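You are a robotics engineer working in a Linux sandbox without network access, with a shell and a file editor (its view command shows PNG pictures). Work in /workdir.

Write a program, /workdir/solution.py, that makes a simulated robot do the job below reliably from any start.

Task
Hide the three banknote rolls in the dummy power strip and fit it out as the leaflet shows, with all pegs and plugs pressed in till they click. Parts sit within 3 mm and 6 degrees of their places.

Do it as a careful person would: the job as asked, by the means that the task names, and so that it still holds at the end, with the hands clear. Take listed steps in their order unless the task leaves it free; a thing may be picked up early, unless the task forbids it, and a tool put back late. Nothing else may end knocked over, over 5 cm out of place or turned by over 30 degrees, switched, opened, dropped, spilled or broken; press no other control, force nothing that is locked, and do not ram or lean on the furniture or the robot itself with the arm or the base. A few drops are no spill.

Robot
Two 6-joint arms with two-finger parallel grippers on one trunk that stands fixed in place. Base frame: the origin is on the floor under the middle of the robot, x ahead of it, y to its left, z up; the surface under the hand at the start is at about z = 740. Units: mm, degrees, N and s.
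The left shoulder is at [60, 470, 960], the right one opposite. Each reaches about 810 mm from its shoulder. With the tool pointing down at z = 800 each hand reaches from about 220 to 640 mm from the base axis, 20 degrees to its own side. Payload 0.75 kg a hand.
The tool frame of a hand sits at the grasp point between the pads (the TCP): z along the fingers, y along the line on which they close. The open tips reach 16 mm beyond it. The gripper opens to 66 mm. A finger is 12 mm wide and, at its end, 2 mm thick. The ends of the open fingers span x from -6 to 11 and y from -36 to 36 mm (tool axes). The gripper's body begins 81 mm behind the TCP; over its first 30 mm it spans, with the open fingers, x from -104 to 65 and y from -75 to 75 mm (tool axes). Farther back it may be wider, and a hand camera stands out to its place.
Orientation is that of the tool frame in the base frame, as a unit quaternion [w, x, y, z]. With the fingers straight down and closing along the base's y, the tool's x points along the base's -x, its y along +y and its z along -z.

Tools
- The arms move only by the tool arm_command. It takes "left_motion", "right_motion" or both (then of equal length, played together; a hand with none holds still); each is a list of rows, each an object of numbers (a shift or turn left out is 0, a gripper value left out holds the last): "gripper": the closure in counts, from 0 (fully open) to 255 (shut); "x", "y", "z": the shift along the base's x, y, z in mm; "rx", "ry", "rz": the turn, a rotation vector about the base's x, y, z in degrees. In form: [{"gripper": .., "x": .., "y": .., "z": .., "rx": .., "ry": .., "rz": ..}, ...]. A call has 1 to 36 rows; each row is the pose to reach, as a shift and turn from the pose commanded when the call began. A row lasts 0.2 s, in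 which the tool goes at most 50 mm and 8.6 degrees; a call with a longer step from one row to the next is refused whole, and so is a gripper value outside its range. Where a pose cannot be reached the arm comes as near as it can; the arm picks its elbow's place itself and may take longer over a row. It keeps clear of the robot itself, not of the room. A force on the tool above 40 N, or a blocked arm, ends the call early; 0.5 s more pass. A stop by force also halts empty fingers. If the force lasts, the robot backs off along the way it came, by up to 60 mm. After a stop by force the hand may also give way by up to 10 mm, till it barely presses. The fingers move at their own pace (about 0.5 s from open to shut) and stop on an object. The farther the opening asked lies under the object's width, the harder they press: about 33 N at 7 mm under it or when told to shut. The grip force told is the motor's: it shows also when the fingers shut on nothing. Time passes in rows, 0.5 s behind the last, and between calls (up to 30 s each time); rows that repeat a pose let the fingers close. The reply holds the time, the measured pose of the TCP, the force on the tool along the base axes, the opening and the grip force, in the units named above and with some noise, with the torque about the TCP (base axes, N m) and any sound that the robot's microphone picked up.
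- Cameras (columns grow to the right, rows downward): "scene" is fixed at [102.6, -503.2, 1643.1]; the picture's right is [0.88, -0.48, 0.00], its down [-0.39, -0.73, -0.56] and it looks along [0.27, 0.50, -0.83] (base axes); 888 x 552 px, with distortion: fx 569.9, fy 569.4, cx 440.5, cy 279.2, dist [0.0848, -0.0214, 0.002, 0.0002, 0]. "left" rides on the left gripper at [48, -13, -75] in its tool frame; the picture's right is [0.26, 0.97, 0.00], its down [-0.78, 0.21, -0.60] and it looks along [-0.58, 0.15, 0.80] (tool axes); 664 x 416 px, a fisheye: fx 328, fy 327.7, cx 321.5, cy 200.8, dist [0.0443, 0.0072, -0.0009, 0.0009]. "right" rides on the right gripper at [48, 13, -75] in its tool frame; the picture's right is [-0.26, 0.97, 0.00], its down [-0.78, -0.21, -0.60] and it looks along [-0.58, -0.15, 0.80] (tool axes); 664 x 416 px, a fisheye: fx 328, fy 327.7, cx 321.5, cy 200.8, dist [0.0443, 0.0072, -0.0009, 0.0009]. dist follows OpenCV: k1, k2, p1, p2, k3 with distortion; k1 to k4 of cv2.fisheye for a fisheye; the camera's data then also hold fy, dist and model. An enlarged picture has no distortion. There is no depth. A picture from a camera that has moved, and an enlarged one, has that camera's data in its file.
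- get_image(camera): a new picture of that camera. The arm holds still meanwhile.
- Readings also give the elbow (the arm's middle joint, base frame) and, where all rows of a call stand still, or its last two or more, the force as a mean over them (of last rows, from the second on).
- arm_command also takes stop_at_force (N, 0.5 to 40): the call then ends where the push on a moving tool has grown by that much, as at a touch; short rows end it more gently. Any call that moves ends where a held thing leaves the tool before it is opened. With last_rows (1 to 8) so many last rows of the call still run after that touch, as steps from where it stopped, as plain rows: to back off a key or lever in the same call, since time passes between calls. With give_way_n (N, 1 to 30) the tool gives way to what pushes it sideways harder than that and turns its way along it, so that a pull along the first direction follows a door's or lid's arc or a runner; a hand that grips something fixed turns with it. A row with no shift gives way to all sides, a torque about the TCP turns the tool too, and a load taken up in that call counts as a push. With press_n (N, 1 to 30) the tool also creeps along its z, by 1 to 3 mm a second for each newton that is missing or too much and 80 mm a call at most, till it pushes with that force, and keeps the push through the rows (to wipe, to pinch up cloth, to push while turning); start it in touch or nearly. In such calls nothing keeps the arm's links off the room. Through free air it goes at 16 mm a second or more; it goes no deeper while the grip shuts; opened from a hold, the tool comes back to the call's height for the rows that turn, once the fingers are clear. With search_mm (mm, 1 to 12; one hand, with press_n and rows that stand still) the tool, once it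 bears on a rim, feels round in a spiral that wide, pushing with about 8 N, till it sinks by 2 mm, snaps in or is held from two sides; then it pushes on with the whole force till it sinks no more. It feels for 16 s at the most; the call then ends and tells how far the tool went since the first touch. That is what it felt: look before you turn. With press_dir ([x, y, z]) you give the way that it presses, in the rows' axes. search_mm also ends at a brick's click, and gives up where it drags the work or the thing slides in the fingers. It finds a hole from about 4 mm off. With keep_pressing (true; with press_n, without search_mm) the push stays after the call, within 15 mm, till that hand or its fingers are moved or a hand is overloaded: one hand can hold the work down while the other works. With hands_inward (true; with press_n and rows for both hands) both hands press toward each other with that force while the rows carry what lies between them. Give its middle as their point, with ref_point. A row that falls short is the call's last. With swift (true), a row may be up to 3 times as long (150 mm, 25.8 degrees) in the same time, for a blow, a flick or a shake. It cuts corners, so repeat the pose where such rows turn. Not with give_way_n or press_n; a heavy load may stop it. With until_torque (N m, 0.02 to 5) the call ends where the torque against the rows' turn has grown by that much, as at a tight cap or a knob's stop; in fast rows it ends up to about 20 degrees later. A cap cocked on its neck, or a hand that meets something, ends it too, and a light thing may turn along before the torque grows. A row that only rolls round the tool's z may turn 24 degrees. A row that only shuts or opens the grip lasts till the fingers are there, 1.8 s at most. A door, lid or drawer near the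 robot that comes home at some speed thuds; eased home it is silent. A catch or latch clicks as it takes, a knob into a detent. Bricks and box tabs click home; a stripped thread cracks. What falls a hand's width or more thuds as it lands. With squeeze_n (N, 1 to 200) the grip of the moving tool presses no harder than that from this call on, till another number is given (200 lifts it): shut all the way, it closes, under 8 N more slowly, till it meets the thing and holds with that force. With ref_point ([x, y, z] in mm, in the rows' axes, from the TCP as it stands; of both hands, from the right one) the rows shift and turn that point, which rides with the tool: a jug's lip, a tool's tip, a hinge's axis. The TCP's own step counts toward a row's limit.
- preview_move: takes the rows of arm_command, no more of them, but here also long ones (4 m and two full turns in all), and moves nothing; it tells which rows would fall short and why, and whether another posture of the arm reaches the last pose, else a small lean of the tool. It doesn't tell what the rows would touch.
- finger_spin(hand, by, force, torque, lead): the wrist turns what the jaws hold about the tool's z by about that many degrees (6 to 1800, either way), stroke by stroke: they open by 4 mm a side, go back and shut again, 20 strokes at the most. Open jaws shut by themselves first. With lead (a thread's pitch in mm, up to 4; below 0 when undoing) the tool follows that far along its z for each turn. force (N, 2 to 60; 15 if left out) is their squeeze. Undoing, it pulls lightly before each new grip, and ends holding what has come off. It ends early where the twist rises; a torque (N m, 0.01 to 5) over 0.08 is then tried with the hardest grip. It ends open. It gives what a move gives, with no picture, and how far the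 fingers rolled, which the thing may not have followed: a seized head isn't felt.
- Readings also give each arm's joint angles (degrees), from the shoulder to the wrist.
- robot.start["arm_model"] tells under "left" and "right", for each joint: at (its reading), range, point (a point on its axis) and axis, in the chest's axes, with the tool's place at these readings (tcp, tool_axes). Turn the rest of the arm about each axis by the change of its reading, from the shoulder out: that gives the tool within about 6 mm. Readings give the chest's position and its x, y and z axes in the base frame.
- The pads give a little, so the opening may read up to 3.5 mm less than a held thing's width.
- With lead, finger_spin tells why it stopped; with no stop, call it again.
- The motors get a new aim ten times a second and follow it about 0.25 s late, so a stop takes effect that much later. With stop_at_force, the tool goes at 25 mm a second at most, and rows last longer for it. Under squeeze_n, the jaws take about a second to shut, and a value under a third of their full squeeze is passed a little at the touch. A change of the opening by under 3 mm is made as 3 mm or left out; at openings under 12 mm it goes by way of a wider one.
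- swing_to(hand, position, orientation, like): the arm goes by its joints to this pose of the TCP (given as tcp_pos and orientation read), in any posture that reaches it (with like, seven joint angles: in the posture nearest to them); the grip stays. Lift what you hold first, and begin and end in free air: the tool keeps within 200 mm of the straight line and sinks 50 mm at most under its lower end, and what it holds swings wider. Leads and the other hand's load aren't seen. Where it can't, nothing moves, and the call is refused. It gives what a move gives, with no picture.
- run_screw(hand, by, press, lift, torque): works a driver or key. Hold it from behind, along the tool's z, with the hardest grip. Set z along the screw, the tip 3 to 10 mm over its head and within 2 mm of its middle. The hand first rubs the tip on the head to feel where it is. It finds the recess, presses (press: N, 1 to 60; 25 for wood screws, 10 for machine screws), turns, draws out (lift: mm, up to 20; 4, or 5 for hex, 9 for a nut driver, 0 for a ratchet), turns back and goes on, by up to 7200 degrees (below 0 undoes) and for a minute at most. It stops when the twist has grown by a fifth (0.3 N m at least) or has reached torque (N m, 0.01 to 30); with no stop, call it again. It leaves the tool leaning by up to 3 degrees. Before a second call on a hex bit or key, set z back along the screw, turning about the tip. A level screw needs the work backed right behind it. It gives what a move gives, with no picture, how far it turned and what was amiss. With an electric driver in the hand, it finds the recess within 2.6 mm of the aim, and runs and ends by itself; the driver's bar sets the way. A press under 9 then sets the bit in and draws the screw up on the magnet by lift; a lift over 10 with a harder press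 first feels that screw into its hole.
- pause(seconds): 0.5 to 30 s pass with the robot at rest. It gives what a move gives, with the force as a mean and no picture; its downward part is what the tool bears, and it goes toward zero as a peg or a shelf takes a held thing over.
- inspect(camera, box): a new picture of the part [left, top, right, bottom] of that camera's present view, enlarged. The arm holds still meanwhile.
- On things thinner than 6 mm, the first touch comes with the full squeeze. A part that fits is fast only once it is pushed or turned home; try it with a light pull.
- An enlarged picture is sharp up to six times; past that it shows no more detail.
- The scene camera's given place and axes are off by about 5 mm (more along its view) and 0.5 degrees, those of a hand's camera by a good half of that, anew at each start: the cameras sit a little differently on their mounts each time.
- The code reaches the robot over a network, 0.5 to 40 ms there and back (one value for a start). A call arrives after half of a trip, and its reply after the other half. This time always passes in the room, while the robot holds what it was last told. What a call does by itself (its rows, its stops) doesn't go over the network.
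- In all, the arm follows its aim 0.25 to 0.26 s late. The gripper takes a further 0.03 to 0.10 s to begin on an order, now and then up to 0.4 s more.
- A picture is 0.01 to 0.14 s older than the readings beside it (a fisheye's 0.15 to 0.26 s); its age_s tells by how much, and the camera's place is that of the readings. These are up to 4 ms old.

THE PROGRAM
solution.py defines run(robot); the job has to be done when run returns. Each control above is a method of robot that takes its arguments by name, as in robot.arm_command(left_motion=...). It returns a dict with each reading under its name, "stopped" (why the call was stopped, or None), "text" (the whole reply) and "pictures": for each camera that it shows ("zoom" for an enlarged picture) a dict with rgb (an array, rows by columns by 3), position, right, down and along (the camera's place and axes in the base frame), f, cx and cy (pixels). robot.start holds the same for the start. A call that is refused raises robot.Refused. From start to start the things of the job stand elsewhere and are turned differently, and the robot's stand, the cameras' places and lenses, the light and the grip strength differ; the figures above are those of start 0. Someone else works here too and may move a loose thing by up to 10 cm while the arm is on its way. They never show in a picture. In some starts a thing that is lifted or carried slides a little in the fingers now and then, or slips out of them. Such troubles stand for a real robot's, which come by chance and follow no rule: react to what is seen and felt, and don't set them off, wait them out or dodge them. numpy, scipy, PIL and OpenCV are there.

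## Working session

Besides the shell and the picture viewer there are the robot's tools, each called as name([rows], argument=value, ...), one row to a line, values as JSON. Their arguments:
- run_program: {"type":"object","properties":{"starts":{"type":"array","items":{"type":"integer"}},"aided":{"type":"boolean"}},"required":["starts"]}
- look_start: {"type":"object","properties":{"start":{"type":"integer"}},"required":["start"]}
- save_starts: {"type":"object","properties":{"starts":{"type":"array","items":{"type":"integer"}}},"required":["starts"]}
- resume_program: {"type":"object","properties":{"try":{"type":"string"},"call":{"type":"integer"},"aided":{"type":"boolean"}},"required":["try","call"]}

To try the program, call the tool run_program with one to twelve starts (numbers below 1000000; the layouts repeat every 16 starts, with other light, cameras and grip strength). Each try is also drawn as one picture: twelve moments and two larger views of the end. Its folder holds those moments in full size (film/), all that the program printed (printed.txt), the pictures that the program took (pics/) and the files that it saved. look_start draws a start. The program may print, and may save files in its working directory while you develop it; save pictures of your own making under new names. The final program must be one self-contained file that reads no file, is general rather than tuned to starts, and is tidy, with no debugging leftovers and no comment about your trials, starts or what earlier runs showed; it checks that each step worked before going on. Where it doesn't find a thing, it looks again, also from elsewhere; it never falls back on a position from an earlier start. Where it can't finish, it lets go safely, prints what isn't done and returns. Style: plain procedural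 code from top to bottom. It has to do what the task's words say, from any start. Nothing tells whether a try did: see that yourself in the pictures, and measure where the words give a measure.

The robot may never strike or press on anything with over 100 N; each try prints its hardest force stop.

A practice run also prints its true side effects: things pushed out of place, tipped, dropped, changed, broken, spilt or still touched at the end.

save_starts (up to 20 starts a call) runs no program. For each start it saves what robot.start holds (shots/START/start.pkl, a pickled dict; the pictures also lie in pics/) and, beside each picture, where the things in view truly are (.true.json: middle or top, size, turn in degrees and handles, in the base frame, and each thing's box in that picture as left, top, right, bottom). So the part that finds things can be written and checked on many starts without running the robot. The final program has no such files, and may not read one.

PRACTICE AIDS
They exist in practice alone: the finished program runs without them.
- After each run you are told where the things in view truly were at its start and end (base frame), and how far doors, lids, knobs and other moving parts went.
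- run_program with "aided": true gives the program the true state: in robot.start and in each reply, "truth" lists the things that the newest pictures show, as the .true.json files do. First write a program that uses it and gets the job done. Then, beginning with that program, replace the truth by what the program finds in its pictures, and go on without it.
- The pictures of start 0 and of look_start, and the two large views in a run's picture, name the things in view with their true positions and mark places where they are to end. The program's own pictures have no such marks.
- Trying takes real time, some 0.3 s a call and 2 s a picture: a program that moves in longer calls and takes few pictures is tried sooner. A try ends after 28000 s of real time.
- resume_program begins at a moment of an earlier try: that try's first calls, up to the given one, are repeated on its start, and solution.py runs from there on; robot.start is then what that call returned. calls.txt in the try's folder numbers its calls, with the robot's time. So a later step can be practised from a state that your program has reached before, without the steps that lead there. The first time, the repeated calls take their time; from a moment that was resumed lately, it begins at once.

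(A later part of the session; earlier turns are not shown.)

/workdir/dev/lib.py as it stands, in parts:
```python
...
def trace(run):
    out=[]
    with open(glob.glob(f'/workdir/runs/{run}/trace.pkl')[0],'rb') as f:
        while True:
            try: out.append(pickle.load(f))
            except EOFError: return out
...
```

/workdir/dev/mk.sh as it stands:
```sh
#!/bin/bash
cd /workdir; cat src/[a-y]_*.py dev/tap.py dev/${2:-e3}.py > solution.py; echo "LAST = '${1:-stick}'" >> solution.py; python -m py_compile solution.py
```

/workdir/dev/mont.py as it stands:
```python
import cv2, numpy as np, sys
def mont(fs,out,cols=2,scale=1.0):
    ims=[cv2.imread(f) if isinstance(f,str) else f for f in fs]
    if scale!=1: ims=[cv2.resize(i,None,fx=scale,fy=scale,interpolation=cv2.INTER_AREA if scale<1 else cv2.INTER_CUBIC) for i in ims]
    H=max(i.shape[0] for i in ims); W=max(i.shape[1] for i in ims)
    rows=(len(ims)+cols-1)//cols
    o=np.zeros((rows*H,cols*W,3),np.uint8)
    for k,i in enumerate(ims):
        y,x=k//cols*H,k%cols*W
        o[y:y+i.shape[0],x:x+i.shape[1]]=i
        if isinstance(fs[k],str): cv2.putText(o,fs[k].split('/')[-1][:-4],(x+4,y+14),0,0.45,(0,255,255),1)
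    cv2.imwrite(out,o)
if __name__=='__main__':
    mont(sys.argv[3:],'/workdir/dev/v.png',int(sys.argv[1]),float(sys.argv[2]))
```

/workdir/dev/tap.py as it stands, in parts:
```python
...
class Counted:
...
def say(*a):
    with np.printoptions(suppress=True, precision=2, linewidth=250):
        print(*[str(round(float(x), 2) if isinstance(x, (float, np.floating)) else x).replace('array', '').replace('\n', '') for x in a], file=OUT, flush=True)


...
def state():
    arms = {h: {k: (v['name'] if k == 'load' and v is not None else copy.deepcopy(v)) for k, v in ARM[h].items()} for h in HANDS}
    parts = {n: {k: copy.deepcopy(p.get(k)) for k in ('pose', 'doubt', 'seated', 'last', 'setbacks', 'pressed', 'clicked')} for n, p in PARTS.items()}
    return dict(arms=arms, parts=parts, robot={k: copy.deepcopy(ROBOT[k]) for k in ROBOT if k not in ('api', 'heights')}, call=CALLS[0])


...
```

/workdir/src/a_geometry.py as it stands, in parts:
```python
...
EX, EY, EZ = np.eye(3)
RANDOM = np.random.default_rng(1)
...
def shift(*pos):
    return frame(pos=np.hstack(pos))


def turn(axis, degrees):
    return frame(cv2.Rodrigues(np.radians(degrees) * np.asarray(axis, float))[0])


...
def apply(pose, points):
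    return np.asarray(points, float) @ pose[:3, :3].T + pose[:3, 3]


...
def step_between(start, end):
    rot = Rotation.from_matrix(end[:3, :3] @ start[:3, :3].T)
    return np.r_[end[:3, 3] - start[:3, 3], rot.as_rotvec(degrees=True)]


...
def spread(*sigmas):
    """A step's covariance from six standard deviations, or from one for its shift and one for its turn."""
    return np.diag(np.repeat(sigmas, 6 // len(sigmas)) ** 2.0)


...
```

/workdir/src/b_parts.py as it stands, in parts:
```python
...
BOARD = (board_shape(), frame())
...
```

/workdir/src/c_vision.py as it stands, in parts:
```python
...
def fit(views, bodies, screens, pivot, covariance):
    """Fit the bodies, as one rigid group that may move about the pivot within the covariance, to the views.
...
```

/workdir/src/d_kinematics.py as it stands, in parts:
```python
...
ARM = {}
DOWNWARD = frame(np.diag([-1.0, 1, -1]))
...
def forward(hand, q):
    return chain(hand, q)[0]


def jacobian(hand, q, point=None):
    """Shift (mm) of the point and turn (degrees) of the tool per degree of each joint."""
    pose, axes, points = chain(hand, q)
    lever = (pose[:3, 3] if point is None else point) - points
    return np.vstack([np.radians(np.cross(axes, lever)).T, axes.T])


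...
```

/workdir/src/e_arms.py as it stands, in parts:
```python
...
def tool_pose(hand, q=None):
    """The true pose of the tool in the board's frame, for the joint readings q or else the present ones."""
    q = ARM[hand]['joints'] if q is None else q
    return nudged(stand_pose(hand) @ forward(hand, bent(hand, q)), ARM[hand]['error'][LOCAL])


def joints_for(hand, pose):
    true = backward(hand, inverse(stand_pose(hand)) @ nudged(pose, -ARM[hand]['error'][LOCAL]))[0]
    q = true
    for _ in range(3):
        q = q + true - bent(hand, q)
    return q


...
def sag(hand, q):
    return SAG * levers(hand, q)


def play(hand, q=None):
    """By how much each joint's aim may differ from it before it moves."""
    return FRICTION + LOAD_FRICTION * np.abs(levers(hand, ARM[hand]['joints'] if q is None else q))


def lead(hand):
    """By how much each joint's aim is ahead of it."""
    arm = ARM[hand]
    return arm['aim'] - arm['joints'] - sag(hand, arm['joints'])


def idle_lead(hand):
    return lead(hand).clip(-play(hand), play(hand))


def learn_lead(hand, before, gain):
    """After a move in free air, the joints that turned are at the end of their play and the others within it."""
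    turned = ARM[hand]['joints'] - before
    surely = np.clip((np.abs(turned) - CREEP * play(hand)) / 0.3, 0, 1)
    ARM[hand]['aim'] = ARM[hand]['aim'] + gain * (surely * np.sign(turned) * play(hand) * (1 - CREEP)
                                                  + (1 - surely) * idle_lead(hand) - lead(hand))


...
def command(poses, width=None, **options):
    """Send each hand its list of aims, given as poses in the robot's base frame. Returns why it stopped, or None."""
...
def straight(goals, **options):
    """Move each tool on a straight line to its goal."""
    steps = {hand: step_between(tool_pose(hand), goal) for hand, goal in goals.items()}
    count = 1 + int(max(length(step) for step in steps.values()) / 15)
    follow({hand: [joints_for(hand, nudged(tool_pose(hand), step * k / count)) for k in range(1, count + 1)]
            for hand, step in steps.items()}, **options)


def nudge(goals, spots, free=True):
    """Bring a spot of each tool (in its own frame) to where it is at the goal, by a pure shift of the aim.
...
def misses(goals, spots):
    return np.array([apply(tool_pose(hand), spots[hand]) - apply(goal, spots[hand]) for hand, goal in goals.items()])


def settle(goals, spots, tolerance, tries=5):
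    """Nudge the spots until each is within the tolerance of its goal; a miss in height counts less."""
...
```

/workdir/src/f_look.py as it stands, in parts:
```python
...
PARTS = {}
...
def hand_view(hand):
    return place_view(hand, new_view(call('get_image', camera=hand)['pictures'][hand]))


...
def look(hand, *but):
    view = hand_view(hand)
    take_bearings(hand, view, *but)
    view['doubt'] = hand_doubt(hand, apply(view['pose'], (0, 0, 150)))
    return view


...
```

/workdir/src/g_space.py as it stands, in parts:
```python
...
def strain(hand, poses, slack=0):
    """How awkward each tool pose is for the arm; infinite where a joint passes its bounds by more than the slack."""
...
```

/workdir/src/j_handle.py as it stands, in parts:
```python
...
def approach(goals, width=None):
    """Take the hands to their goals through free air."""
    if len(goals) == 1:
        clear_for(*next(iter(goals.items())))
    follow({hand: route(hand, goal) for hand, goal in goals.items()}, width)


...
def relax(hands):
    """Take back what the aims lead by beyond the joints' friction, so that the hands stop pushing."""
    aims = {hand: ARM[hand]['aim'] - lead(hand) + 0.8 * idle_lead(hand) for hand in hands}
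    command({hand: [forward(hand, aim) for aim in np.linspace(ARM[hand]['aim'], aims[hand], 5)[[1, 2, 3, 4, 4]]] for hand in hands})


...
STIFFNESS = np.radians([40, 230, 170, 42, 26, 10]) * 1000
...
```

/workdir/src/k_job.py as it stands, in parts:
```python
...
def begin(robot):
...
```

View /workdir/runs/020_start1/film.png

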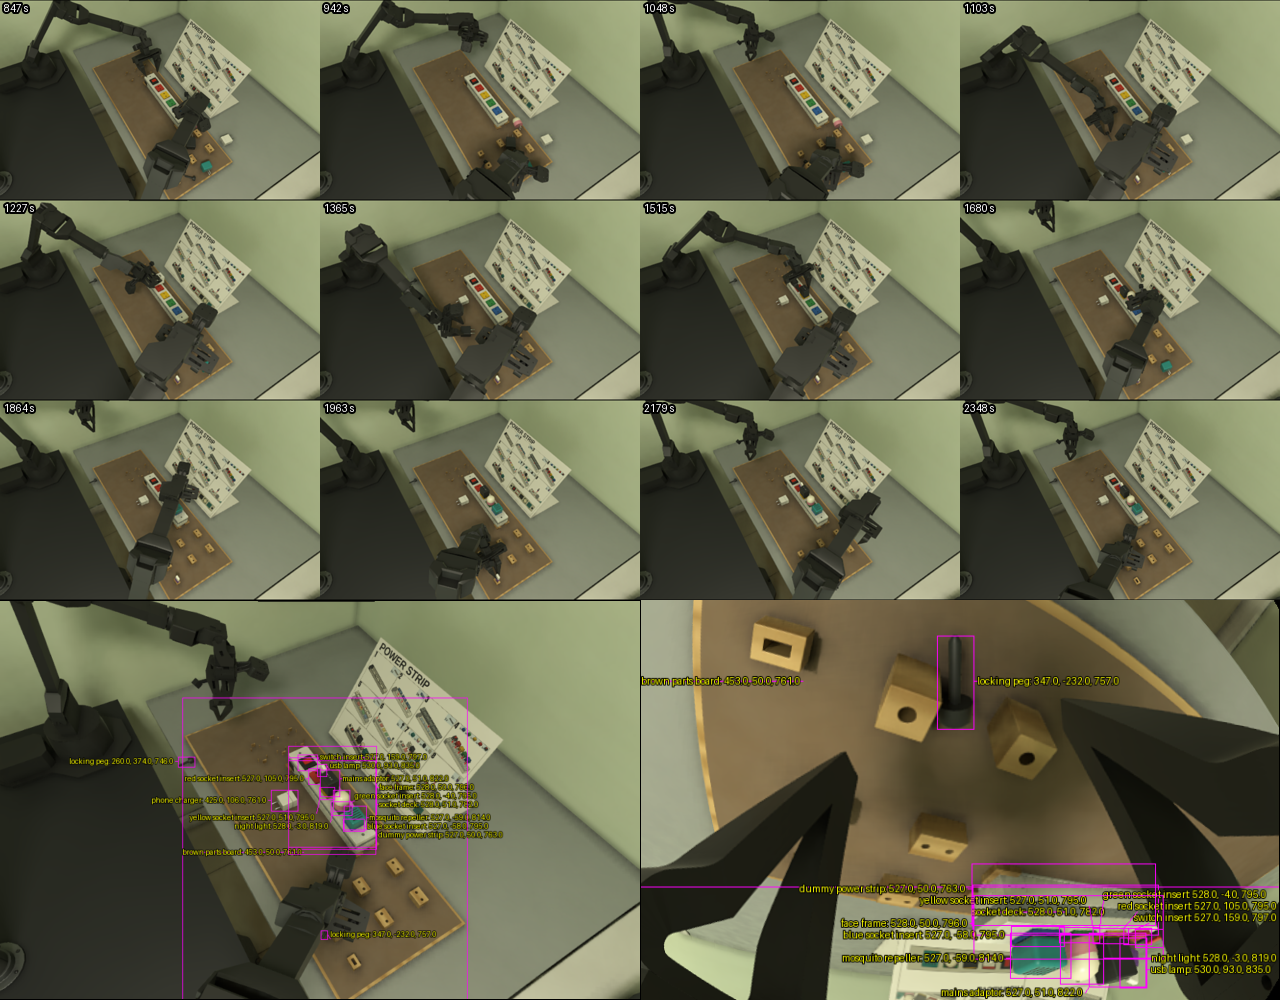

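```bash
cd /workdir/dev; export OMP_NUM_THREADS=1 OPENBLAS_NUM_THREADS=1; cat > t.py <<'EOF'
from lib import *
for r in trace('020_start1'):
    if r['truth'] is None or not (840<r['call']<1155): continue
    T=r['truth']; T=T['things'] if isinstance(T,dict) else T
    out=[]
    for t in T:
        if any(w in t['name'] for w in (('adaptor','yellow','frame') if r['call']<948 else ('night','green') if r['call']<1057 else ('repeller','blue s'))):
            out.append('%s %s %s'%(t['name'][:8],t.get('middle'),{k:v for k,v in t.items() if k not in('name','middle','box','size','handles')}))
    print(r['call'],r['tag'],' | '.join(out))
EOF
python t.py | cut -c1-250; grep -h "TEXT" ../runs/01[678]*/log.txt | cut -c1-900 | head -8; sed -n '/^def push/,/^def stand_in/p' ../old/j_handle.py | head -5
```

```text
850 watch yellow s None {'centre': [529.0, 49.0, 795.0], 'yaw': -90.0, 'tilt': 0, 'foot_top_z': [783.0, 807.0]} | face fra None {'centre': [529.0, 50.0, 796.0], 'yaw': -90.0, 'tilt': 0, 'foot_top_z': [790.0, 802.0]} | mains ad None {'centre': [529.0,
860 watch yellow s None {'centre': [529.0, 50.0, 795.0], 'yaw': -90.0, 'tilt': 0, 'foot_top_z': [783.0, 807.0]} | face fra None {'centre': [529.0, 50.0, 796.0], 'yaw': -90.0, 'tilt': 0, 'foot_top_z': [790.0, 802.0]} | mains ad None {'centre': [529.0,
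862 at yellow s None {'centre': [529.0, 50.0, 795.0], 'yaw': -90.0, 'tilt': 0, 'foot_top_z': [783.0, 807.0]} | face fra None {'centre': [529.0, 50.0, 796.0], 'yaw': -90.0, 'tilt': 0, 'foot_top_z': [790.0, 802.0]} | mains ad None {'centre': [529.0, 52
864 watch yellow s None {'centre': [529.0, 50.0, 795.0], 'yaw': -90.0, 'tilt': 0, 'foot_top_z': [783.0, 807.0]} | face fra None {'centre': [529.0, 50.0, 796.0], 'yaw': -90.0, 'tilt': 0, 'foot_top_z': [790.0, 802.0]} | mains ad None {'centre': [529.0,
876 watch yellow s None {'centre': [528.0, 51.0, 795.0], 'yaw': -90.0, 'tilt': 0, 'foot_top_z': [783.0, 807.0]} | face fra None {'centre': [527.0, 51.0, 796.0], 'yaw': -90.0, 'tilt': 0, 'foot_top_z': [790.0, 802.0]} | mains ad None {'centre': [528.0,
878 at yellow s None {'centre': [528.0, 51.0, 795.0], 'yaw': -90.0, 'tilt': 0, 'foot_top_z': [783.0, 807.0]} | face fra None {'centre': [527.0, 51.0, 796.0], 'yaw': -90.0, 'tilt': 0, 'foot_top_z': [790.0, 802.0]} | mains ad None {'centre': [528.0, 53
880 watch yellow s None {'centre': [528.0, 51.0, 795.0], 'yaw': -90.0, 'tilt': 0, 'foot_top_z': [783.0, 807.0]} | face fra None {'centre': [527.0, 51.0, 796.0], 'yaw': -90.0, 'tilt': 0, 'foot_top_z': [790.0, 802.0]} | mains ad None {'centre': [528.0,
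893 watch yellow s None {'centre': [527.0, 51.0, 795.0], 'yaw': -90.0, 'tilt': 0, 'foot_top_z': [783.0, 807.0]} | face fra None {'centre': [527.0, 51.0, 796.0], 'yaw': -90.0, 'tilt': 0, 'foot_top_z': [790.0, 802.0]} | mains ad None {'centre': [527.0,
895 at yellow s None {'centre': [527.0, 51.0, 795.0], 'yaw': -90.0, 'tilt': 0, 'foot_top_z': [783.0, 807.0]} | face fra None {'centre': [527.0, 51.0, 796.0], 'yaw': -90.0, 'tilt': 0, 'foot_top_z': [790.0, 802.0]} | mains ad None {'centre': [527.0, 53
897 watch yellow s None {'centre': [527.0, 51.0, 795.0], 'yaw': -90.0, 'tilt': 0, 'foot_top_z': [783.0, 807.0]} | face fra None {'centre': [527.0, 51.0, 796.0], 'yaw': -90.0, 'tilt': 0, 'foot_top_z': [790.0, 802.0]} | mains ad None {'centre': [527.0,
901 watch yellow s None {'centre': [527.0, 51.0, 795.0], 'yaw': -90.0, 'tilt': 0, 'foot_top_z': [783.0, 807.0]} | face fra None {'centre': [527.0, 51.0, 796.0], 'yaw': -90.0, 'tilt': 0, 'foot_top_z': [790.0, 802.0]} | mains ad None {'centre': [527.0,
906 load yellow s None {'centre': [527.0, 53.0, 818.0], 'yaw': -90.0, 'tilt': 1, 'foot_top_z': [805.0, 830.0]} | face fra None {'centre': [527.0, 53.0, 819.0], 'yaw': -90.0, 'tilt': 1, 'foot_top_z': [811.0, 826.0]} | mains ad None {'centre': [528.0, 
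908 load yellow s None {'centre': [526.0, 51.0, 846.0], 'yaw': -90.0, 'tilt': 4, 'foot_top_z': [832.0, 860.0]} | face fra None {'centre': [526.0, 51.0, 847.0], 'yaw': -90.0, 'tilt': 4, 'foot_top_z': [830.0, 864.0]} | mains ad None {'centre': [527.0, 
912 load yellow s None {'centre': [525.0, 51.0, 827.0], 'yaw': -91.0, 'tilt': 4, 'foot_top_z': [812.0, 841.0]} | face fra None {'centre': [525.0, 51.0, 827.0], 'yaw': -91.0, 'tilt': 4, 'foot_top_z': [810.0, 844.0]} | mains ad None {'centre': [526.0, 
916 load yellow s None {'centre': [525.0, 50.0, 817.0], 'yaw': -91.0, 'tilt': 4, 'foot_top_z': [803.0, 831.0]} | face fra None {'centre': [525.0, 50.0, 818.0], 'yaw': -90.0, 'tilt': 3, 'foot_top_z': [805.0, 832.0]} | mains ad None {'centre': [526.0, 
935 watch yellow s None {'centre': [527.0, 51.0, 795.0], 'yaw': -91.0, 'tilt': 0, 'foot_top_z': [783.0, 807.0]} | face fra None {'centre': [527.0, 51.0, 796.0], 'yaw': -90.0, 'tilt': 0, 'foot_top_z': [790.0, 802.0]} | mains ad None {'centre': [527.0,
946 watch yellow s None {'centre': [527.0, 51.0, 795.0], 'yaw': -90.0, 'tilt': 0, 'foot_top_z': [783.0, 807.0]} | face fra None {'centre': [527.0, 51.0, 796.0], 'yaw': -90.0, 'tilt': 0, 'foot_top_z': [790.0, 802.0]} | mains ad None {'centre': [526.0,
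950 at green so None {'centre': [527.0, -3.0, 795.0], 'yaw': 90.0, 'tilt': 0, 'foot_top_z': [783.0, 807.0]} | night li None {'centre': [589.0, -151.0, 768.0], 'yaw': -11.0, 'tilt': 90, 'foot_top_z': [747.0, 789.0]}
952 watch green so None {'centre': [527.0, -3.0, 795.0], 'yaw': 90.0, 'tilt': 0, 'foot_top_z': [783.0, 807.0]} | night li None {'centre': [589.0, -151.0, 768.0], 'yaw': -11.0, 'tilt': 90, 'foot_top_z': [747.0, 789.0]}
957 watch green so None {'centre': [527.0, -3.0, 795.0], 'yaw': 90.0, 'tilt': 0, 'foot_top_z': [783.0, 807.0]} | night li None {'centre': [589.0, -151.0, 768.0], 'yaw': -11.0, 'tilt': 90, 'foot_top_z': [747.0, 789.0]}
966 load green so None {'centre': [527.0, -3.0, 795.0], 'yaw': 90.0, 'tilt': 0, 'foot_top_z': [783.0, 807.0]} | night li None {'centre': [590.0, -151.0, 797.0], 'yaw': -7.0, 'tilt': 90, 'foot_top_z': [776.0, 818.0]}
968 load green so None {'centre': [527.0, -3.0, 795.0], 'yaw': 90.0, 'tilt': 0, 'foot_top_z': [783.0, 807.0]} | night li None {'centre': [404.0, -133.0, 802.0], 'yaw': 169.0, 'tilt': 94, 'foot_top_z': [780.0, 825.0]}
971 load green so None {'centre': [527.0, -3.0, 795.0], 'yaw': 90.0, 'tilt': 0, 'foot_top_z': [783.0, 807.0]} | night li None {'centre': [403.0, -134.0, 780.0], 'yaw': 159.0, 'tilt': 94, 'foot_top_z': [757.0, 802.0]}
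973 load green so None {'centre': [527.0, -3.0, 795.0], 'yaw': 90.0, 'tilt': 0, 'foot_top_z': [783.0, 807.0]} | night li None {'centre': [403.0, -133.0, 772.0], 'yaw': 159.0, 'tilt': 95, 'foot_top_z': [749.0, 795.0]}
981 at green so None {'centre': [527.0, -3.0, 795.0], 'yaw': 90.0, 'tilt': 0, 'foot_top_z': [783.0, 807.0]} | night li None {'centre': [402.0, -134.0, 769.0], 'yaw': -171.0, 'tilt': 97, 'foot_top_z': [743.0, 794.0]}
984 watch green so None {'centre': [527.0, -3.0, 795.0], 'yaw': 90.0, 'tilt': 0, 'foot_top_z': [783.0, 807.0]} | night li None {'centre': [402.0, -134.0, 769.0], 'yaw': -171.0, 'tilt': 97, 'foot_top_z': [743.0, 794.0]}
987 watch green so None {'centre': [527.0, -3.0, 795.0], 'yaw': 90.0, 'tilt': 0, 'foot_top_z': [783.0, 807.0]} | night li None {'centre': [402.0, -134.0, 769.0], 'yaw': -171.0, 'tilt': 97, 'foot_top_z': [743.0, 794.0]}
996 load green so None {'centre': [527.0, -3.0, 795.0], 'yaw': 90.0, 'tilt': 0, 'foot_top_z': [783.0, 807.0]} | night li None {'centre': [401.0, -134.0, 797.0], 'yaw': -174.0, 'tilt': 97, 'foot_top_z': [771.0, 822.0]}
998 load green so None {'centre': [527.0, -3.0, 795.0], 'yaw': 90.0, 'tilt': 0, 'foot_top_z': [783.0, 807.0]} | night li None {'centre': [528.0, -2.0, 868.0], 'yaw': -94.0, 'tilt': 1, 'foot_top_z': [837.0, 898.0]}
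1003 load green so None {'centre': [527.0, -3.0, 795.0], 'yaw': 90.0, 'tilt': 0, 'foot_top_z': [783.0, 807.0]} | night li None {'centre': [528.0, -3.0, 852.0], 'yaw': -95.0, 'tilt': 2, 'foot_top_z': [820.0, 883.0]}
1005 load green so None {'centre': [527.0, -3.0, 795.0], 'yaw': 90.0, 'tilt': 0, 'foot_top_z': [783.0, 807.0]} | night li None {'centre': [527.0, -3.0, 841.0], 'yaw': -94.0, 'tilt': 2, 'foot_top_z': [810.0, 873.0]}
1024 watch green so None {'centre': [528.0, -3.0, 795.0], 'yaw': 90.0, 'tilt': 0, 'foot_top_z': [783.0, 807.0]} | night li None {'centre': [528.0, -3.0, 825.0], 'yaw': -90.0, 'tilt': 1, 'foot_top_z': [794.0, 856.0]}
1039 watch green so None {'centre': [527.0, -3.0, 795.0], 'yaw': 90.0, 'tilt': 0, 'foot_top_z': [783.0, 807.0]} | night li None {'centre': [527.0, -1.0, 820.0], 'yaw': -90.0, 'tilt': 4, 'foot_top_z': [788.0, 852.0]}
1041 at green so None {'centre': [527.0, -3.0, 795.0], 'yaw': 90.0, 'tilt': 0, 'foot_top_z': [783.0, 807.0]} | night li None {'centre': [527.0, -1.0, 820.0], 'yaw': -90.0, 'tilt': 4, 'foot_top_z': [788.0, 852.0]}
1043 watch green so None {'centre': [527.0, -3.0, 795.0], 'yaw': 90.0, 'tilt': 0, 'foot_top_z': [783.0, 807.0]} | night li None {'centre': [527.0, -1.0, 820.0], 'yaw': -90.0, 'tilt': 4, 'foot_top_z': [788.0, 852.0]}
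1056 watch green so None {'centre': [528.0, -3.0, 795.0], 'yaw': 90.0, 'tilt': 0, 'foot_top_z': [783.0, 807.0]} | night li None {'centre': [528.0, -2.0, 819.0], 'yaw': -90.0, 'tilt': 3, 'foot_top_z': [788.0, 851.0]}
1060 at blue soc None {'centre': [527.0, -56.0, 795.0], 'yaw': 90.0, 'tilt': 0, 'foot_top_z': [783.0, 807.0]} | mosquito None {'centre': [491.0, -341.0, 768.0], 'yaw': -41.0, 'tilt': 90, 'foot_top_z': [748.0, 788.0]}
1063 watch blue soc None {'centre': [527.0, -56.0, 795.0], 'yaw': 90.0, 'tilt': 0, 'foot_top_z': [783.0, 807.0]} | mosquito None {'centre': [491.0, -341.0, 768.0], 'yaw': -41.0, 'tilt': 90, 'foot_top_z': [748.0, 788.0]}
1065 watch blue soc None {'centre': [527.0, -56.0, 795.0], 'yaw': 90.0, 'tilt': 0, 'foot_top_z': [783.0, 807.0]} | mosquito None {'centre': [491.0, -341.0, 768.0], 'yaw': -41.0, 'tilt': 90, 'foot_top_z': [748.0, 788.0]}
1074 load blue soc None {'centre': [527.0, -56.0, 795.0], 'yaw': 90.0, 'tilt': 0, 'foot_top_z': [783.0, 807.0]} | mosquito None {'centre': [492.0, -340.0, 793.0], 'yaw': 29.0, 'tilt': 90, 'foot_top_z': [773.0, 814.0]}
1076 load blue soc None {'centre': [527.0, -56.0, 795.0], 'yaw': 90.0, 'tilt': 0, 'foot_top_z': [783.0, 807.0]} | mosquito None {'centre': [531.0, -53.0, 864.0], 'yaw': -91.0, 'tilt': 5, 'foot_top_z': [838.0, 891.0]}
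1081 load blue soc None {'centre': [527.0, -56.0, 795.0], 'yaw': 90.0, 'tilt': 0, 'foot_top_z': [783.0, 807.0]} | mosquito None {'centre': [527.0, -56.0, 845.0], 'yaw': -90.0, 'tilt': 5, 'foot_top_z': [818.0, 871.0]}
1085 load blue soc None {'centre': [527.0, -57.0, 795.0], 'yaw': 90.0, 'tilt': 0, 'foot_top_z': [783.0, 807.0]} | mosquito None {'centre': [528.0, -57.0, 836.0], 'yaw': -90.0, 'tilt': 5, 'foot_top_z': [810.0, 863.0]}
1103 watch blue soc None {'centre': [529.0, -56.0, 795.0], 'yaw': 90.0, 'tilt': 0, 'foot_top_z': [783.0, 807.0]} | mosquito None {'centre': [529.0, -55.0, 821.0], 'yaw': -90.0, 'tilt': 3, 'foot_top_z': [795.0, 846.0]}
1118 watch blue soc None {'centre': [528.0, -57.0, 795.0], 'yaw': 90.0, 'tilt': 0, 'foot_top_z': [783.0, 807.0]} | mosquito None {'centre': [527.0, -58.0, 814.0], 'yaw': -90.0, 'tilt': 4, 'foot_top_z': [788.0, 840.0]}
1120 at blue soc None {'centre': [528.0, -57.0, 795.0], 'yaw': 90.0, 'tilt': 0, 'foot_top_z': [783.0, 807.0]} | mosquito None {'centre': [527.0, -58.0, 814.0], 'yaw': -90.0, 'tilt': 4, 'foot_top_z': [788.0, 840.0]}
1122 watch blue soc None {'centre': [528.0, -57.0, 795.0], 'yaw': 90.0, 'tilt': 0, 'foot_top_z': [783.0, 807.0]} | mosquito None {'centre': [527.0, -58.0, 814.0], 'yaw': -90.0, 'tilt': 4, 'foot_top_z': [788.0, 840.0]}
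1126 at blue soc None {'centre': [528.0, -57.0, 795.0], 'yaw': 90.0, 'tilt': 0, 'foot_top_z': [783.0, 807.0]} | mosquito None {'centre': [527.0, -58.0, 814.0], 'yaw': -90.0, 'tilt': 4, 'foot_top_z': [788.0, 840.0]}
1129 at blue soc None {'centre': [528.0, -57.0, 795.0], 'yaw': 90.0, 'tilt': 0, 'foot_top_z': [783.0, 807.0]} | mosquito None {'centre': [527.0, -58.0, 814.0], 'yaw': -90.0, 'tilt': 4, 'foot_top_z': [788.0, 840.0]}
1131 watch blue soc None {'centre': [528.0, -57.0, 795.0], 'yaw': 90.0, 'tilt': 0, 'foot_top_z': [783.0, 807.0]} | mosquito None {'centre': [527.0, -58.0, 814.0], 'yaw': -90.0, 'tilt': 4, 'foot_top_z': [788.0, 840.0]}
1140 watch blue soc None {'centre': [527.0, -58.0, 795.0], 'yaw': 90.0, 'tilt': 0, 'foot_top_z': [783.0, 807.0]} | mosquito None {'centre': [527.0, -59.0, 814.0], 'yaw': -90.0, 'tilt': 3, 'foot_top_z': [788.0, 840.0]}
1142 at blue soc None {'centre': [527.0, -58.0, 795.0], 'yaw': 90.0, 'tilt': 0, 'foot_top_z': [783.0, 807.0]} | mosquito None {'centre': [527.0, -59.0, 814.0], 'yaw': -90.0, 'tilt': 3, 'foot_top_z': [788.0, 840.0]}
1144 watch blue soc None {'centre': [527.0, -58.0, 795.0], 'yaw': 90.0, 'tilt': 0, 'foot_top_z': [783.0, 807.0]} | mosquito None {'centre': [527.0, -59.0, 814.0], 'yaw': -90.0, 'tilt': 3, 'foot_top_z': [788.0, 840.0]}
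1152 watch blue soc None {'centre': [527.0, -58.0, 795.0], 'yaw': 90.0, 'tilt': 0, 'foot_top_z': [783.0, 807.0]} | mosquito None {'centre': [527.0, -59.0, 814.0], 'yaw': -90.0, 'tilt': 3, 'foot_top_z': [788.0, 840.0]}
TEXT {'press_n': 12, 'press_dir': [0, 0, -1], 'give_way_n': 4} clock: 1170.7 | left_tcp_pos: [514.1, 102.8, 838.5] | left_ft_force: [-3.8, 1.8, 15.9] | left_mean force: [-2.66, 0.54, 14.41] | left_moment: [0.51, 0.05, 0.45] | left_grip_width: 35.1 | right_tcp_pos: [341.0, -336.1, 1101.3] | right_ft_force: [2.0, 0.8, 0.3] | right_mean force: [1.29, 0.68, 0.19] | right_moment: [-0.01, 0.0, 0.03] | right_grip_width: 46.2 | left joints allow a turn about the tool's z of: [90.0, -250.0] 
TEXT {'press_n': 20, 'press_dir': [0, 0, -1], 'give_way_n': 4} clock: 1173.2 | left_tcp_pos: [516.2, 102.4, 836.9] | left_ft_force: [-12.3, 8.2, 24.6] | left_mean force: [-9.9, 7.38, 21.81] | left_moment: [0.79, -0.06, 0.61] | left_grip_width: 35.1 | right_tcp_pos: [341.0, -336.1, 1101.3] | right_ft_force: [1.7, 1.5, 0.0] | right_mean force: [1.36, 0.63, -0.01] | right_moment: [-0.04, -0.01, 0.0] | right_grip_width: 46.2 | left joints allow a turn about the tool's z of: [90.0, -250.0] 
TEXT {'press_n': 28, 'press_dir': [0, 0, -1], 'give_way_n': 4} clock: 1175.6 | left_tcp_pos: [519.4, 102.6, 837.4] | left_ft_force: [-2.8, 0.4, 3.8] | left_mean force: [-14.36, 11.45, 30.04] | left_moment: [-0.03, 0.13, -0.06] | left_grip_width: 35.1 | right_tcp_pos: [341.0, -336.2, 1101.4] | right_ft_force: [1.1, 0.6, 1.9] | right_mean force: [1.12, 0.47, 0.04] | right_moment: [-0.11, 0.2, 0.0] | right_grip_width: 46.2 | left joints allow a turn about the tool's z of: [90.0, -250.0] | stops so far: 1, the hardest at 40 N | stopped in row 10 (left hand): the force on the tool passed its limit at 40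 N (the readings are from after the stop); the commanded pose is now the measured one 
TEXT {'press_n': 12, 'press_dir': [0, 0, -1], 'give_way_n': 4} clock: 1249.2 | left_tcp_pos: [533.1, 100.5, 847.1] | left_ft_force: [-4.3, 4.1, 14.3] | left_mean force: [-4.33, 4.02, 13.31] | left_moment: [0.55, 0.54, 0.05] | left_grip_width: 35.1 | right_tcp_pos: [341.1, -336.2, 1101.4] | right_ft_force: [0.2, 0.2, 0.2] | right_mean force: [0.21, 0.21, 0.29] | right_moment: [-0.02, -0.01, -0.01] | right_grip_width: 46.2 | left joints allow a turn about the tool's z of: [220.0, -130.0] | stops so far: 1, the hardest at 40 N 
TEXT {'press_n': 20, 'press_dir': [0, 0, -1], 'give_way_n': 4} clock: 1251.7 | left_tcp_pos: [535.1, 99.9, 846.7] | left_ft_force: [-5.1, 3.4, 21.2] | left_mean force: [-3.14, 2.72, 20.42] | left_moment: [0.85, 0.54, 0.09] | left_grip_width: 35.1 | right_tcp_pos: [341.1, -336.2, 1101.5] | right_ft_force: [0.2, -0.2, -0.3] | right_mean force: [0.0, 0.04, -0.01] | right_moment: [0.01, -0.01, -0.02] | right_grip_width: 46.2 | left joints allow a turn about the tool's z of: [220.0, -130.0] | stops so far: 1, the hardest at 40 N 
TEXT {'press_n': 28, 'press_dir': [0, 0, -1], 'give_way_n': 4} clock: 1254.2 | left_tcp_pos: [540.7, 99.2, 846.9] | left_ft_force: [-1.5, 2.4, 30.7] | left_mean force: [-1.5, 2.2, 27.95] | left_moment: [0.98, 0.74, 0.11] | left_grip_width: 35.1 | right_tcp_pos: [341.1, -336.2, 1101.5] | right_ft_force: [-1.0, 0.8, 0.3] | right_mean force: [0.19, -0.05, -0.03] | right_moment: [0.02, 0.0, -0.06] | right_grip_width: 46.2 | left joints allow a turn about the tool's z of: [220.0, -130.0] | stops so far: 1, the hardest at 40 N 
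TEXT {'press_n': 12, 'press_dir': [0, 0, -1], 'give_way_n': 4} clock: 1263.6 | left_tcp_pos: [515.0, 102.4, 838.4] | left_ft_force: [-8.7, 5.1, 16.2] | left_mean force: [-6.0, 2.33, 14.77] | left_moment: [0.45, 0.13, 0.42] | left_grip_width: 35.1 | right_tcp_pos: [340.2, -339.1, 1098.9] | right_ft_force: [1.5, 0.4, 0.1] | right_mean force: [1.51, 0.74, 0.05] | right_moment: [-0.01, 0.0, 0.01] | right_grip_width: 46.2 | left joints allow a turn about the tool's z of: [90.0, -260.0] 
TEXT {'press_n': 20, 'press_dir': [0, 0, -1], 'give_way_n': 4} clock: 1266.1 | left_tcp_pos: [517.8, 102.3, 837.4] | left_ft_force: [-11.0, 7.5, 24.5] | left_mean force: [-10.85, 6.31, 21.34] | left_moment: [0.76, -0.04, 0.59] | left_grip_width: 35.1 | right_tcp_pos: [340.2, -339.2, 1098.9] | right_ft_force: [1.5, 0.7, -0.2] | right_mean force: [1.4, 0.88, 0.1] | right_moment: [-0.02, 0.0, -0.04] | right_grip_width: 46.2 | left joints allow a turn about the tool's z of: [90.0, -250.0] 
def push(hand, tip):
    """Push straight down with the tip, harder and harder, until something clicks. Returns whether it did."""
    clicks = ROBOT['clicks']
    for force in (6, 10, 14, 18, 22, 26, 29, 32, 35, 38, 42):
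        slopes = tip_slopes(hand, tip)
```

```bash
cd /workdir; cat > dev/e8.py <<'EOF'


def run(robot):
    robot = Counted(robot)
    begin(robot)
    hand, rows = 'left', []
    def rec(tag, pic=False):
        arm = ARM[hand]; row = dict(tag=tag, aim=arm['aim'].copy(), q=arm['joints'].copy(), w=arm['wrench'].copy(), tool=tool_pose(hand), seen=None, text=LASTTEXT[0])
        if pic:
            view = hand_view(hand); piv = apply(tool_pose(hand), tip)
            step, info, n, share = fit([view], [BOARD], [], piv, spread(5, 1.5))
            row['seen'] = -step; row['share'] = share
        rows.append(row); pickle.dump((rows, state()), open('rows.pkl', 'wb'))
        if tag[0] != 'free': say(tag, 'w', row['w'] * [1, 1, 1, .001, .001, .001], 'lead', lead(hand), 'off', misses({hand: goal}, {hand: tip})[0], step_between(goal, tool_pose(hand))[3:], 'seen', row['seen'], row.get('share'))
    LASTTEXT = ['']
    raw = robot.robot
    class Keep:
        Refused = raw.Refused
        def __getattr__(self, name):
            def f(**kw):
                r = getattr(raw, name)(**kw)
                if name == 'arm_command': LASTTEXT[0] = r['text']
                return r
            return f
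    robot.robot = Keep()
    tip = np.array([-0.7, 0, 16.0])
    for point, yaw, tilt in (((55, 130, 0), -29, -22), ((-150, -130, 0), -60, -35)):
        if point[0] < 0: point = (-60, -190, 0); point = (-138, 0, 0)
        goal = shift(point) @ turn(EZ, yaw) @ turn(EY, tilt) @ DOWNWARD @ shift(-tip)
        say('goal', strain(hand, goal), joints_for(hand, goal), goal[:3, 2])
        up = lambda h: {hand: shift(0, 0, h) @ goal}
        PARTS['deck']['pose'] = PARTS['deck']['homes'][0]; PARTS['frame']['pose'] = PARTS['frame']['homes'][0]
        approach(up(60), 14)
        look(hand)
        base = ARM[hand]['aim'].copy()
        for k in range(24):
            aim = base + RANDOM.normal(size=6) * (0.4, 0.6, 0.6, 0.5, 0.6, 0.5) * (1 if k % 2 else 0.4)
            command({hand: [forward(hand, aim)] * 4}); rec(('free', k))
        if point[0] < 0: break
        for w in (1, 0.4, 0, 'builtin', 'builtin'):
            straight(up(12), pace=0.5); look(hand)
            settle(up(3), {hand: tip}, 0.5, 4); look(hand)
            nudge(up(-1), {hand: tip}, False)
            rec(('touch', w), True)
            for force in (8, 16, 22) if w != 'builtin' else (8, 16, 24, 30):
                if w == 'builtin':
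                    stopped = command({hand: [forward(hand, ARM[hand]['aim'])] * 15}, press_n=force, press_dir=[0, 0, -1], give_way_n=1)
                    say(' | '.join(l for l in LASTTEXT[0].split('\n') if not any(x in l for x in ('right', 'orient', 'joint', 'elbow', 'chest'))))
                else:
                    q = joints_for(hand, shift(0, 0, misses({hand: goal}, {hand: tip})[0, 2]) @ goal)
                    give = -force * np.degrees(jacobian(hand, q, apply(forward(hand, q), tip))[2]) / STIFFNESS * (1, 1, 1, w, w, w)
                    aim = q + sag(hand, q) + give + np.clip(2 * give + idle_lead(hand), -play(hand), play(hand))
                    stopped = command({hand: [forward(hand, p) for p in np.vstack([np.linspace(ARM[hand]['aim'], aim, 4)[1:], aim, aim, aim])]})
                rec((w, force, stopped and stopped[:20]), True)
                if stopped: break
            if w == 'builtin':
                before = ARM[hand]['joints']
                for k in range(8):
                    command({hand: [shift(0, 0, 20) @ forward(hand, ARM[hand]['aim'])] * 4}); rec(('up', k))
                    if misses({hand: goal}, {hand: tip})[0, 2] > 15: break
                learn_lead(hand, before, 1); rec(('learnt', 0))
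            else:
                relax([hand])
            straight(up(35), pace=0.5)
        straight(up(70), pace=0.5)
EOF
dev/mk.sh x e8
```

```text
(no output)
```

run_program(starts=[1], aided=true)

```text
start 1: the program ran to its end; ended at 204 s after 155 calls; force stops 4, the hardest at 47 N; side effects: none; picture: runs/021_start1/film.png
truly, at the start (base frame, mm): blue banknote roll middle [568.0, 295.0, 759.0], turned 0.0 degrees; blue banknote roll middle [508.0, 295.0, 759.0], turned 0.0 degrees; blue banknote roll middle [448.0, 295.0, 759.0], turned 0.0 degrees; socket deck middle [435.0, 50.0, 756.0], turned -90.0 degrees; switch insert middle [379.0, 258.0, 762.0], turned -140.0 degrees; red socket insert middle [430.0, 447.0, 760.0], turned 122.0 degrees; yellow socket insert middle [526.0, 404.0, 760.0], turned 122.0 degrees; green socket insert middle [324.0, 381.0, 760.0], turned -32.0 degrees; blue socket insert middle [395.0, 375.0, 760.0], turned 81.0 degrees; face frame middle [343.0, 50.0, 754.0], turned -90.0 degrees; locking peg middle [345.0, -233.0, 757.0], turned 116.0 degrees; locking peg middle [412.0, -331.0, 757.0], turned -136.0 degrees; phone charger middle [664.0, -281.0, 753.0], turned -97.0 degrees; mains adaptor middle [506.0, -205.0, 764.0], turned -35.0 degrees; night light middle [589.0, -151.0, 768.0], turned -11.0 degrees; mosquito repeller middle [491.0, -341.0, 768.0], turned -82.0 degrees
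truly, at the end (base frame, mm): blue banknote roll middle [521.0, 305.0, 759.0], turned 3.0 degrees; blue banknote roll middle [461.0, 302.0, 759.0], turned 3.0 degrees; blue banknote roll middle [401.0, 298.0, 759.0], turned 3.0 degrees; socket deck middle [403.0, 53.0, 756.0], turned -87.0 degrees; switch insert middle [335.0, 257.0, 762.0], turned -137.0 degrees; red socket insert middle [375.0, 449.0, 760.0], turned 125.0 degrees; yellow socket insert middle [474.0, 411.0, 760.0], turned 126.0 degrees; green socket insert middle [273.0, 377.0, 760.0], turned -29.0 degrees; blue socket insert middle [344.0, 375.0, 760.0], turned 84.0 degrees; face frame middle [311.0, 47.0, 754.0], turned -87.0 degrees; locking peg middle [328.0, -236.0, 755.0], turned 167.0 degrees; locking peg middle [402.0, -329.0, 757.0], turned -132.0 degrees; phone charger middle [664.0, -281.0, 753.0], turned -97.0 degrees; mains adaptor middle [489.0, -198.0, 764.0], turned -32.0 degrees; night light middle [570.0, -136.0, 769.0], turned 35.0 degrees; mosquito repeller middle [482.0, -334.0, 768.0], turned -87.0 degrees
```

```bash
cd /workdir; cat runs/021_start1/log.txt | sed 's/the force on the tool passed its limit//; s/(the readings are from after the stop); the commanded pose is now the measured one//g' | cut -c1-330
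```

```text
board True [-522.    -46.24 -750.69]
calib 1.0
calib 0.99
board True [-522.72  -47.18 -751.66]
goal 0.03414070414419397 [28.76 48.3  75.68  1.9  32.28 -2.34] [ 0.33 -0.18 -0.93]
('touch', 1) w [22.06 -5.91 21.52  0.05  1.1   0.  ] lead [ 0.47  1.29  1.29 -0.15 -0.28  0.  ] off [ 7.77 -0.6  10.3 ] [-2.88 -4.06  2.07] seen [-0.01  0.35  0.29  0.09  0.12  0.15] 0.9
(1, 8, None) w [-1.5   4.32 25.17 -0.38  0.25  0.25] lead [ 0.15  2.62  1.   -0.11  0.5  -0.95] off [-5.97  3.21  7.36] [0.52 1.5  0.82] seen [10.26 -0.41  1.76  0.81  0.28  0.15] 0.65
(1, 16, None) w [ 3.25  1.6  35.23 -0.38  0.55  0.2 ] lead [ 0.13  4.05  2.09 -0.48  0.81 -1.16] off [-8.21  3.8   6.41] [0.68 2.35 1.03] seen [14.11 -3.67  0.57  0.04  0.11 -0.93] 0.81
      #51 arm_command stopped in row 4 (left hand):  at 47 N  []
(1, 22, 'stopped in row 4 (le') w [-3.9   1.6  -0.5  -0.05 -0.18  0.  ] lead [0.   1.35 0.28 0.   0.   0.  ] off [-8.37  4.35  7.21] [0.67 2.45 1.17] seen [14.29 -4.2  -0.18  0.15  0.2  -0.88] 0.78
('touch', 0.4) w [18.76 -6.05 16.52  0.    1.    0.  ] lead [ 0.36  1.7   0.67 -0.1   0.03 -0.04] off [ 4.84 -1.23  9.52] [-2.15 -2.4   0.62] seen [ 5.98 -6.32 -3.09  0.3  -0.9   0.28] 0.78
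(0.4, 8, None) w [-0.66  2.94 19.44 -0.46  0.07  0.17] lead [ 0.06  2.71  0.69  0.48  1.19 -1.08] off [-3.43  0.87  7.9 ] [ 0.11 -0.03  0.55] seen [14.4  -8.85 -3.63 -0.21 -0.84 -0.99] 0.85
(0.4, 16, None) w [ 1.85  1.4  27.96 -0.54  0.05  0.12] lead [-0.08  4.14  1.37  0.48  1.53 -1.3 ] off [-4.2   1.52  7.52] [0.1  0.42 0.69] seen [10.97 -4.62 -0.37  1.67 -0.5   1.45] 0.65
(0.4, 22, None) w [ 5.86 -1.19 36.01 -0.62  0.31  0.08] lead [-0.13  5.01  2.1   0.02  1.92 -0.76] off [-4.31  1.49  7.11] [-0.    0.56  0.53] seen [12.85 -1.62 -1.43  0.27 -0.5  -0.54] 0.65
('touch', 0) w [ 21.6  -12.9    2.51   0.12   0.4    0.26] lead [-0.42 -0.63  0.51 -0.02  0.31 -0.86] off [ 1.06 -4.05  7.14] [-2.03 -2.58  0.1 ] seen [ 9.48 -3.65 -0.4   0.13  0.02 -0.57] 0.82
(0, 8, None) w [-1.25  0.04 19.6  -0.29  0.13  0.21] lead [-0.3   2.44  0.77 -1.08  0.99 -0.17] off [-5.29 -1.3   5.06] [-0.8   0.27  0.65] seen [13.37 -3.51  0.99  0.72  0.15 -0.21] 0.72
(0, 16, None) w [-7.95  3.8  34.29 -0.32  0.5   0.3 ] lead [-0.41  4.04  1.01 -0.37  1.12 -0.96] off [-4.86 -0.46  4.09] [-0.47  0.17  0.65] seen [16.   -7.22 -0.47 -0.32 -0.   -1.78] 0.85
      #85 arm_command stopped in row 4 (left hand):  at 40 N  []
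(0, 22, 'stopped in row 4 (le') w [-1.6   0.2   4.8   0.12  0.03 -0.03] lead [0.   1.31 0.27 0.   0.   0.  ] off [-5.33 -0.46  4.98] [-0.43  0.22  0.57] seen [13.48 -3.    0.8   0.95  0.16 -0.01] 0.7
('touch', 'builtin') w [21.61 -5.61 10.35  0.12  0.81  0.13] lead [ 0.62  0.9   1.17 -0.23 -0.01 -0.16] off [6.31 1.08 8.51] [-1.45 -2.16  0.3 ] seen [1.12 0.72 0.68 0.25 0.1  0.32] 0.76
clock: 127.5 | left_tcp_pos: [548.9, 195.3, 772.8] | left_ft_force: [-1.4, 6.5, 12.5] | left_mean force: [-1.12, 5.69, 12.45] | left_moment: [-0.23, -0.02, -0.08] | left_grip_width: 13.5 | left_grasp_force: 0.1 | stops so far: 2, the hardest at 47 N
('builtin', 8, None) w [-1.12  5.69 12.45 -0.23 -0.02 -0.08] lead [ 0.65  0.69  1.77 -0.5  -1.02  0.44] off [5.11 1.47 8.2 ] [-1.07 -1.67  0.07] seen [ 3.16 -1.03  0.01 -0.13  0.03 -0.26] 0.83
clock: 131.1 | left_tcp_pos: [552.0, 193.1, 769.0] | left_ft_force: [-10.9, 8.6, 21.2] | left_mean force: [-5.01, 7.32, 18.88] | left_moment: [-0.11, -0.05, -0.05] | left_grip_width: 13.5 | left_grasp_force: 0.0 | stops so far: 2, the hardest at 47 N
('builtin', 16, None) w [-5.01  7.32 18.88 -0.11 -0.05 -0.05] lead [ 0.88 -0.45  3.39 -2.33 -1.98  2.63] off [ 5.2  -0.04  4.38] [-1.25 -0.99 -0.31] seen [ 6.18 -3.11 -0.21 -0.1  -0.04 -0.4 ] 0.82
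clock: 134.8 | left_tcp_pos: [552.6, 192.7, 768.6] | left_ft_force: [-9.9, 7.1, 32.0] | left_mean force: [-9.38, 8.03, 30.05] | left_moment: [0.24, 0.26, 0.12] | left_grip_width: 14.0 | left_grasp_force: 0.0 | stops so far: 2, the hardest at 47 N
('builtin', 24, None) w [-9.38  8.03 30.05  0.24  0.26  0.12] lead [ 0.94 -0.57  3.51 -2.76 -1.88  3.24] off [ 5.17 -0.36  3.98] [-1.38 -1.02 -0.51] seen [ 5.8  -1.64  0.57  0.    0.01 -0.33] 0.84
      #104 arm_command stopped in row 4 (left hand):  at 40 N  []
clock: 136.2 | left_tcp_pos: [552.7, 192.5, 769.7] | left_ft_force: [0.3, -1.0, 0.6] | left_mean force: [-11.31, 9.12, 34.0] | left_moment: [0.14, 0.1, 0.0] | left_grip_width: 14.3 | left_grasp_force: 0.2 | stops so far: 3, the hardest at 47 N | stopped in row 4 (left hand):  at 40 N 
('builtin', 30, 'stopped in row 4 (le') w [-11.31   9.12  34.     0.14   0.1    0.  ] lead [0.   1.3  0.27 0.   0.   0.  ] off [ 5.09 -0.47  5.09] [-1.38 -1.01 -0.51] seen [ 6.48 -2.26 -0.61 -0.23  0.07 -0.78] 0.84
('up', 0) w [ 5.61 -3.62 -8.51 -0.13 -0.34 -0.04] lead [ 0.06 -0.54  0.3  -0.1   0.33  0.11] off [-0.28  3.01  7.69] [-0.61  0.21 -0.32] seen None None
('up', 1) w [-0.67  0.31 -8.67 -0.18 -0.3   0.03] lead [ 0.09 -0.86  0.21 -0.17  0.33  0.2 ] off [-3.08  4.61 23.99] [-0.38  0.53 -0.11] seen None None
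('learnt', 0) w [-0.67  0.31 -8.67 -0.18 -0.3   0.03] lead [ 0.03 -1.23 -0.04 -0.15  0.24  0.2 ] off [-3.08  4.61 23.99] [-0.38  0.53 -0.11] seen None None
('touch', 'builtin') w [ 19.33 -10.91  -2.85  -0.16  -0.18   0.17] lead [-0.11 -0.44  0.31 -0.06  0.56 -0.41] off [ 0.63 -2.55  7.45] [-0.86 -1.5   0.47] seen [ 9.45 -6.48 -1.25 -0.22 -0.1  -0.99] 0.79
clock: 153.3 | left_tcp_pos: [546.6, 187.9, 769.3] | left_ft_force: [-12.4, 8.0, 13.2] | left_mean force: [-5.96, 4.68, 9.95] | left_moment: [-0.08, -0.17, -0.09] | left_grip_width: 14.0 | left_grasp_force: 0.1 | stops so far: 3, the hardest at 47 N
('builtin', 8, None) w [-5.96  4.68  9.95 -0.08 -0.17 -0.09] lead [-0.16 -0.82  0.61  0.6   0.88 -0.45] off [ 1.8  -2.81  5.82] [-0.6  -1.95  0.06] seen [ 9.86 -3.89 -0.79 -0.49 -0.06 -1.47] 0.79
clock: 157.0 | left_tcp_pos: [547.7, 187.3, 769.1] | left_ft_force: [-4.3, 3.4, 20.9] | left_mean force: [-6.91, 4.91, 19.69] | left_moment: [0.32, 0.58, 0.01] | left_grip_width: 14.0 | left_grasp_force: 0.1 | stops so far: 3, the hardest at 47 N
('builtin', 16, None) w [-6.91  4.91 19.69  0.32  0.58  0.01] lead [-0.15 -0.95  0.66  0.61  1.34 -0.44] off [ 2.68 -3.49  5.55] [-0.82 -2.27  0.04] seen [10.54 -5.36 -1.02 -0.39 -0.17 -1.39] 0.89
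clock: 160.6 | left_tcp_pos: [550.1, 185.4, 768.9] | left_ft_force: [-6.2, 4.3, 29.3] | left_mean force: [-8.79, 5.76, 27.74] | left_moment: [-0.01, 0.23, -0.03] | left_grip_width: 14.3 | left_grasp_force: 0.4 | stops so far: 3, the hardest at 47 N
('builtin', 24, None) w [-8.79  5.76 27.74 -0.01  0.23 -0.03] lead [-0.18 -1.05  0.25  0.68  3.3   0.03] off [ 3.88 -5.5   5.36] [-1.48 -3.59 -0.48] seen [ 9.24 -3.91  1.16  1.19 -0.14  0.78] 0.72
      #124 arm_command stopped in row 5 (left hand):  at 40 N  []
clock: 162.2 | left_tcp_pos: [550.7, 184.6, 769.6] | left_ft_force: [0.9, -1.3, 1.3] | left_mean force: [-9.44, 6.22, 31.78] | left_moment: [0.17, 0.21, 0.01] | left_grip_width: 14.0 | left_grasp_force: 0.1 | stops so far: 4, the hardest at 47 N | stopped in row 5 (left hand):  at 40 N 
('builtin', 30, 'stopped in row 5 (le') w [-9.44  6.22 31.78  0.17  0.21  0.01] lead [0.   1.29 0.27 0.   0.   0.  ] off [ 3.98 -6.08  6.13] [-1.53 -3.69 -0.24] seen [ 6.23 -1.03  3.13  1.25  0.33  1.  ] 0.63
('up', 0) w [ 6.78 -4.23 -8.99 -0.16 -0.33 -0.02] lead [ 0.03 -0.47  0.29 -0.04  0.34  0.02] off [-1.28 -2.99  9.35] [-0.82 -2.55 -0.08] seen None None
('up', 1) w [-0.43  0.74 -8.75 -0.13 -0.3  -0.02] lead [ 0.04 -0.54  0.14  0.1   0.08 -0.18] off [-4.67 -0.98 27.24] [-0.52 -2.21  0.21] seen None None
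('learnt', 0) w [-0.43  0.74 -8.75 -0.13 -0.3  -0.02] lead [ 0.03 -1.22  0.14  0.13  0.24 -0.19] off [-4.67 -0.98 27.24] [-0.52 -2.21  0.21] seen None None
goal inf [  51.33   35.05  110.64   96.74    2.29 -103.49] [ 0.29 -0.5  -0.82]
```

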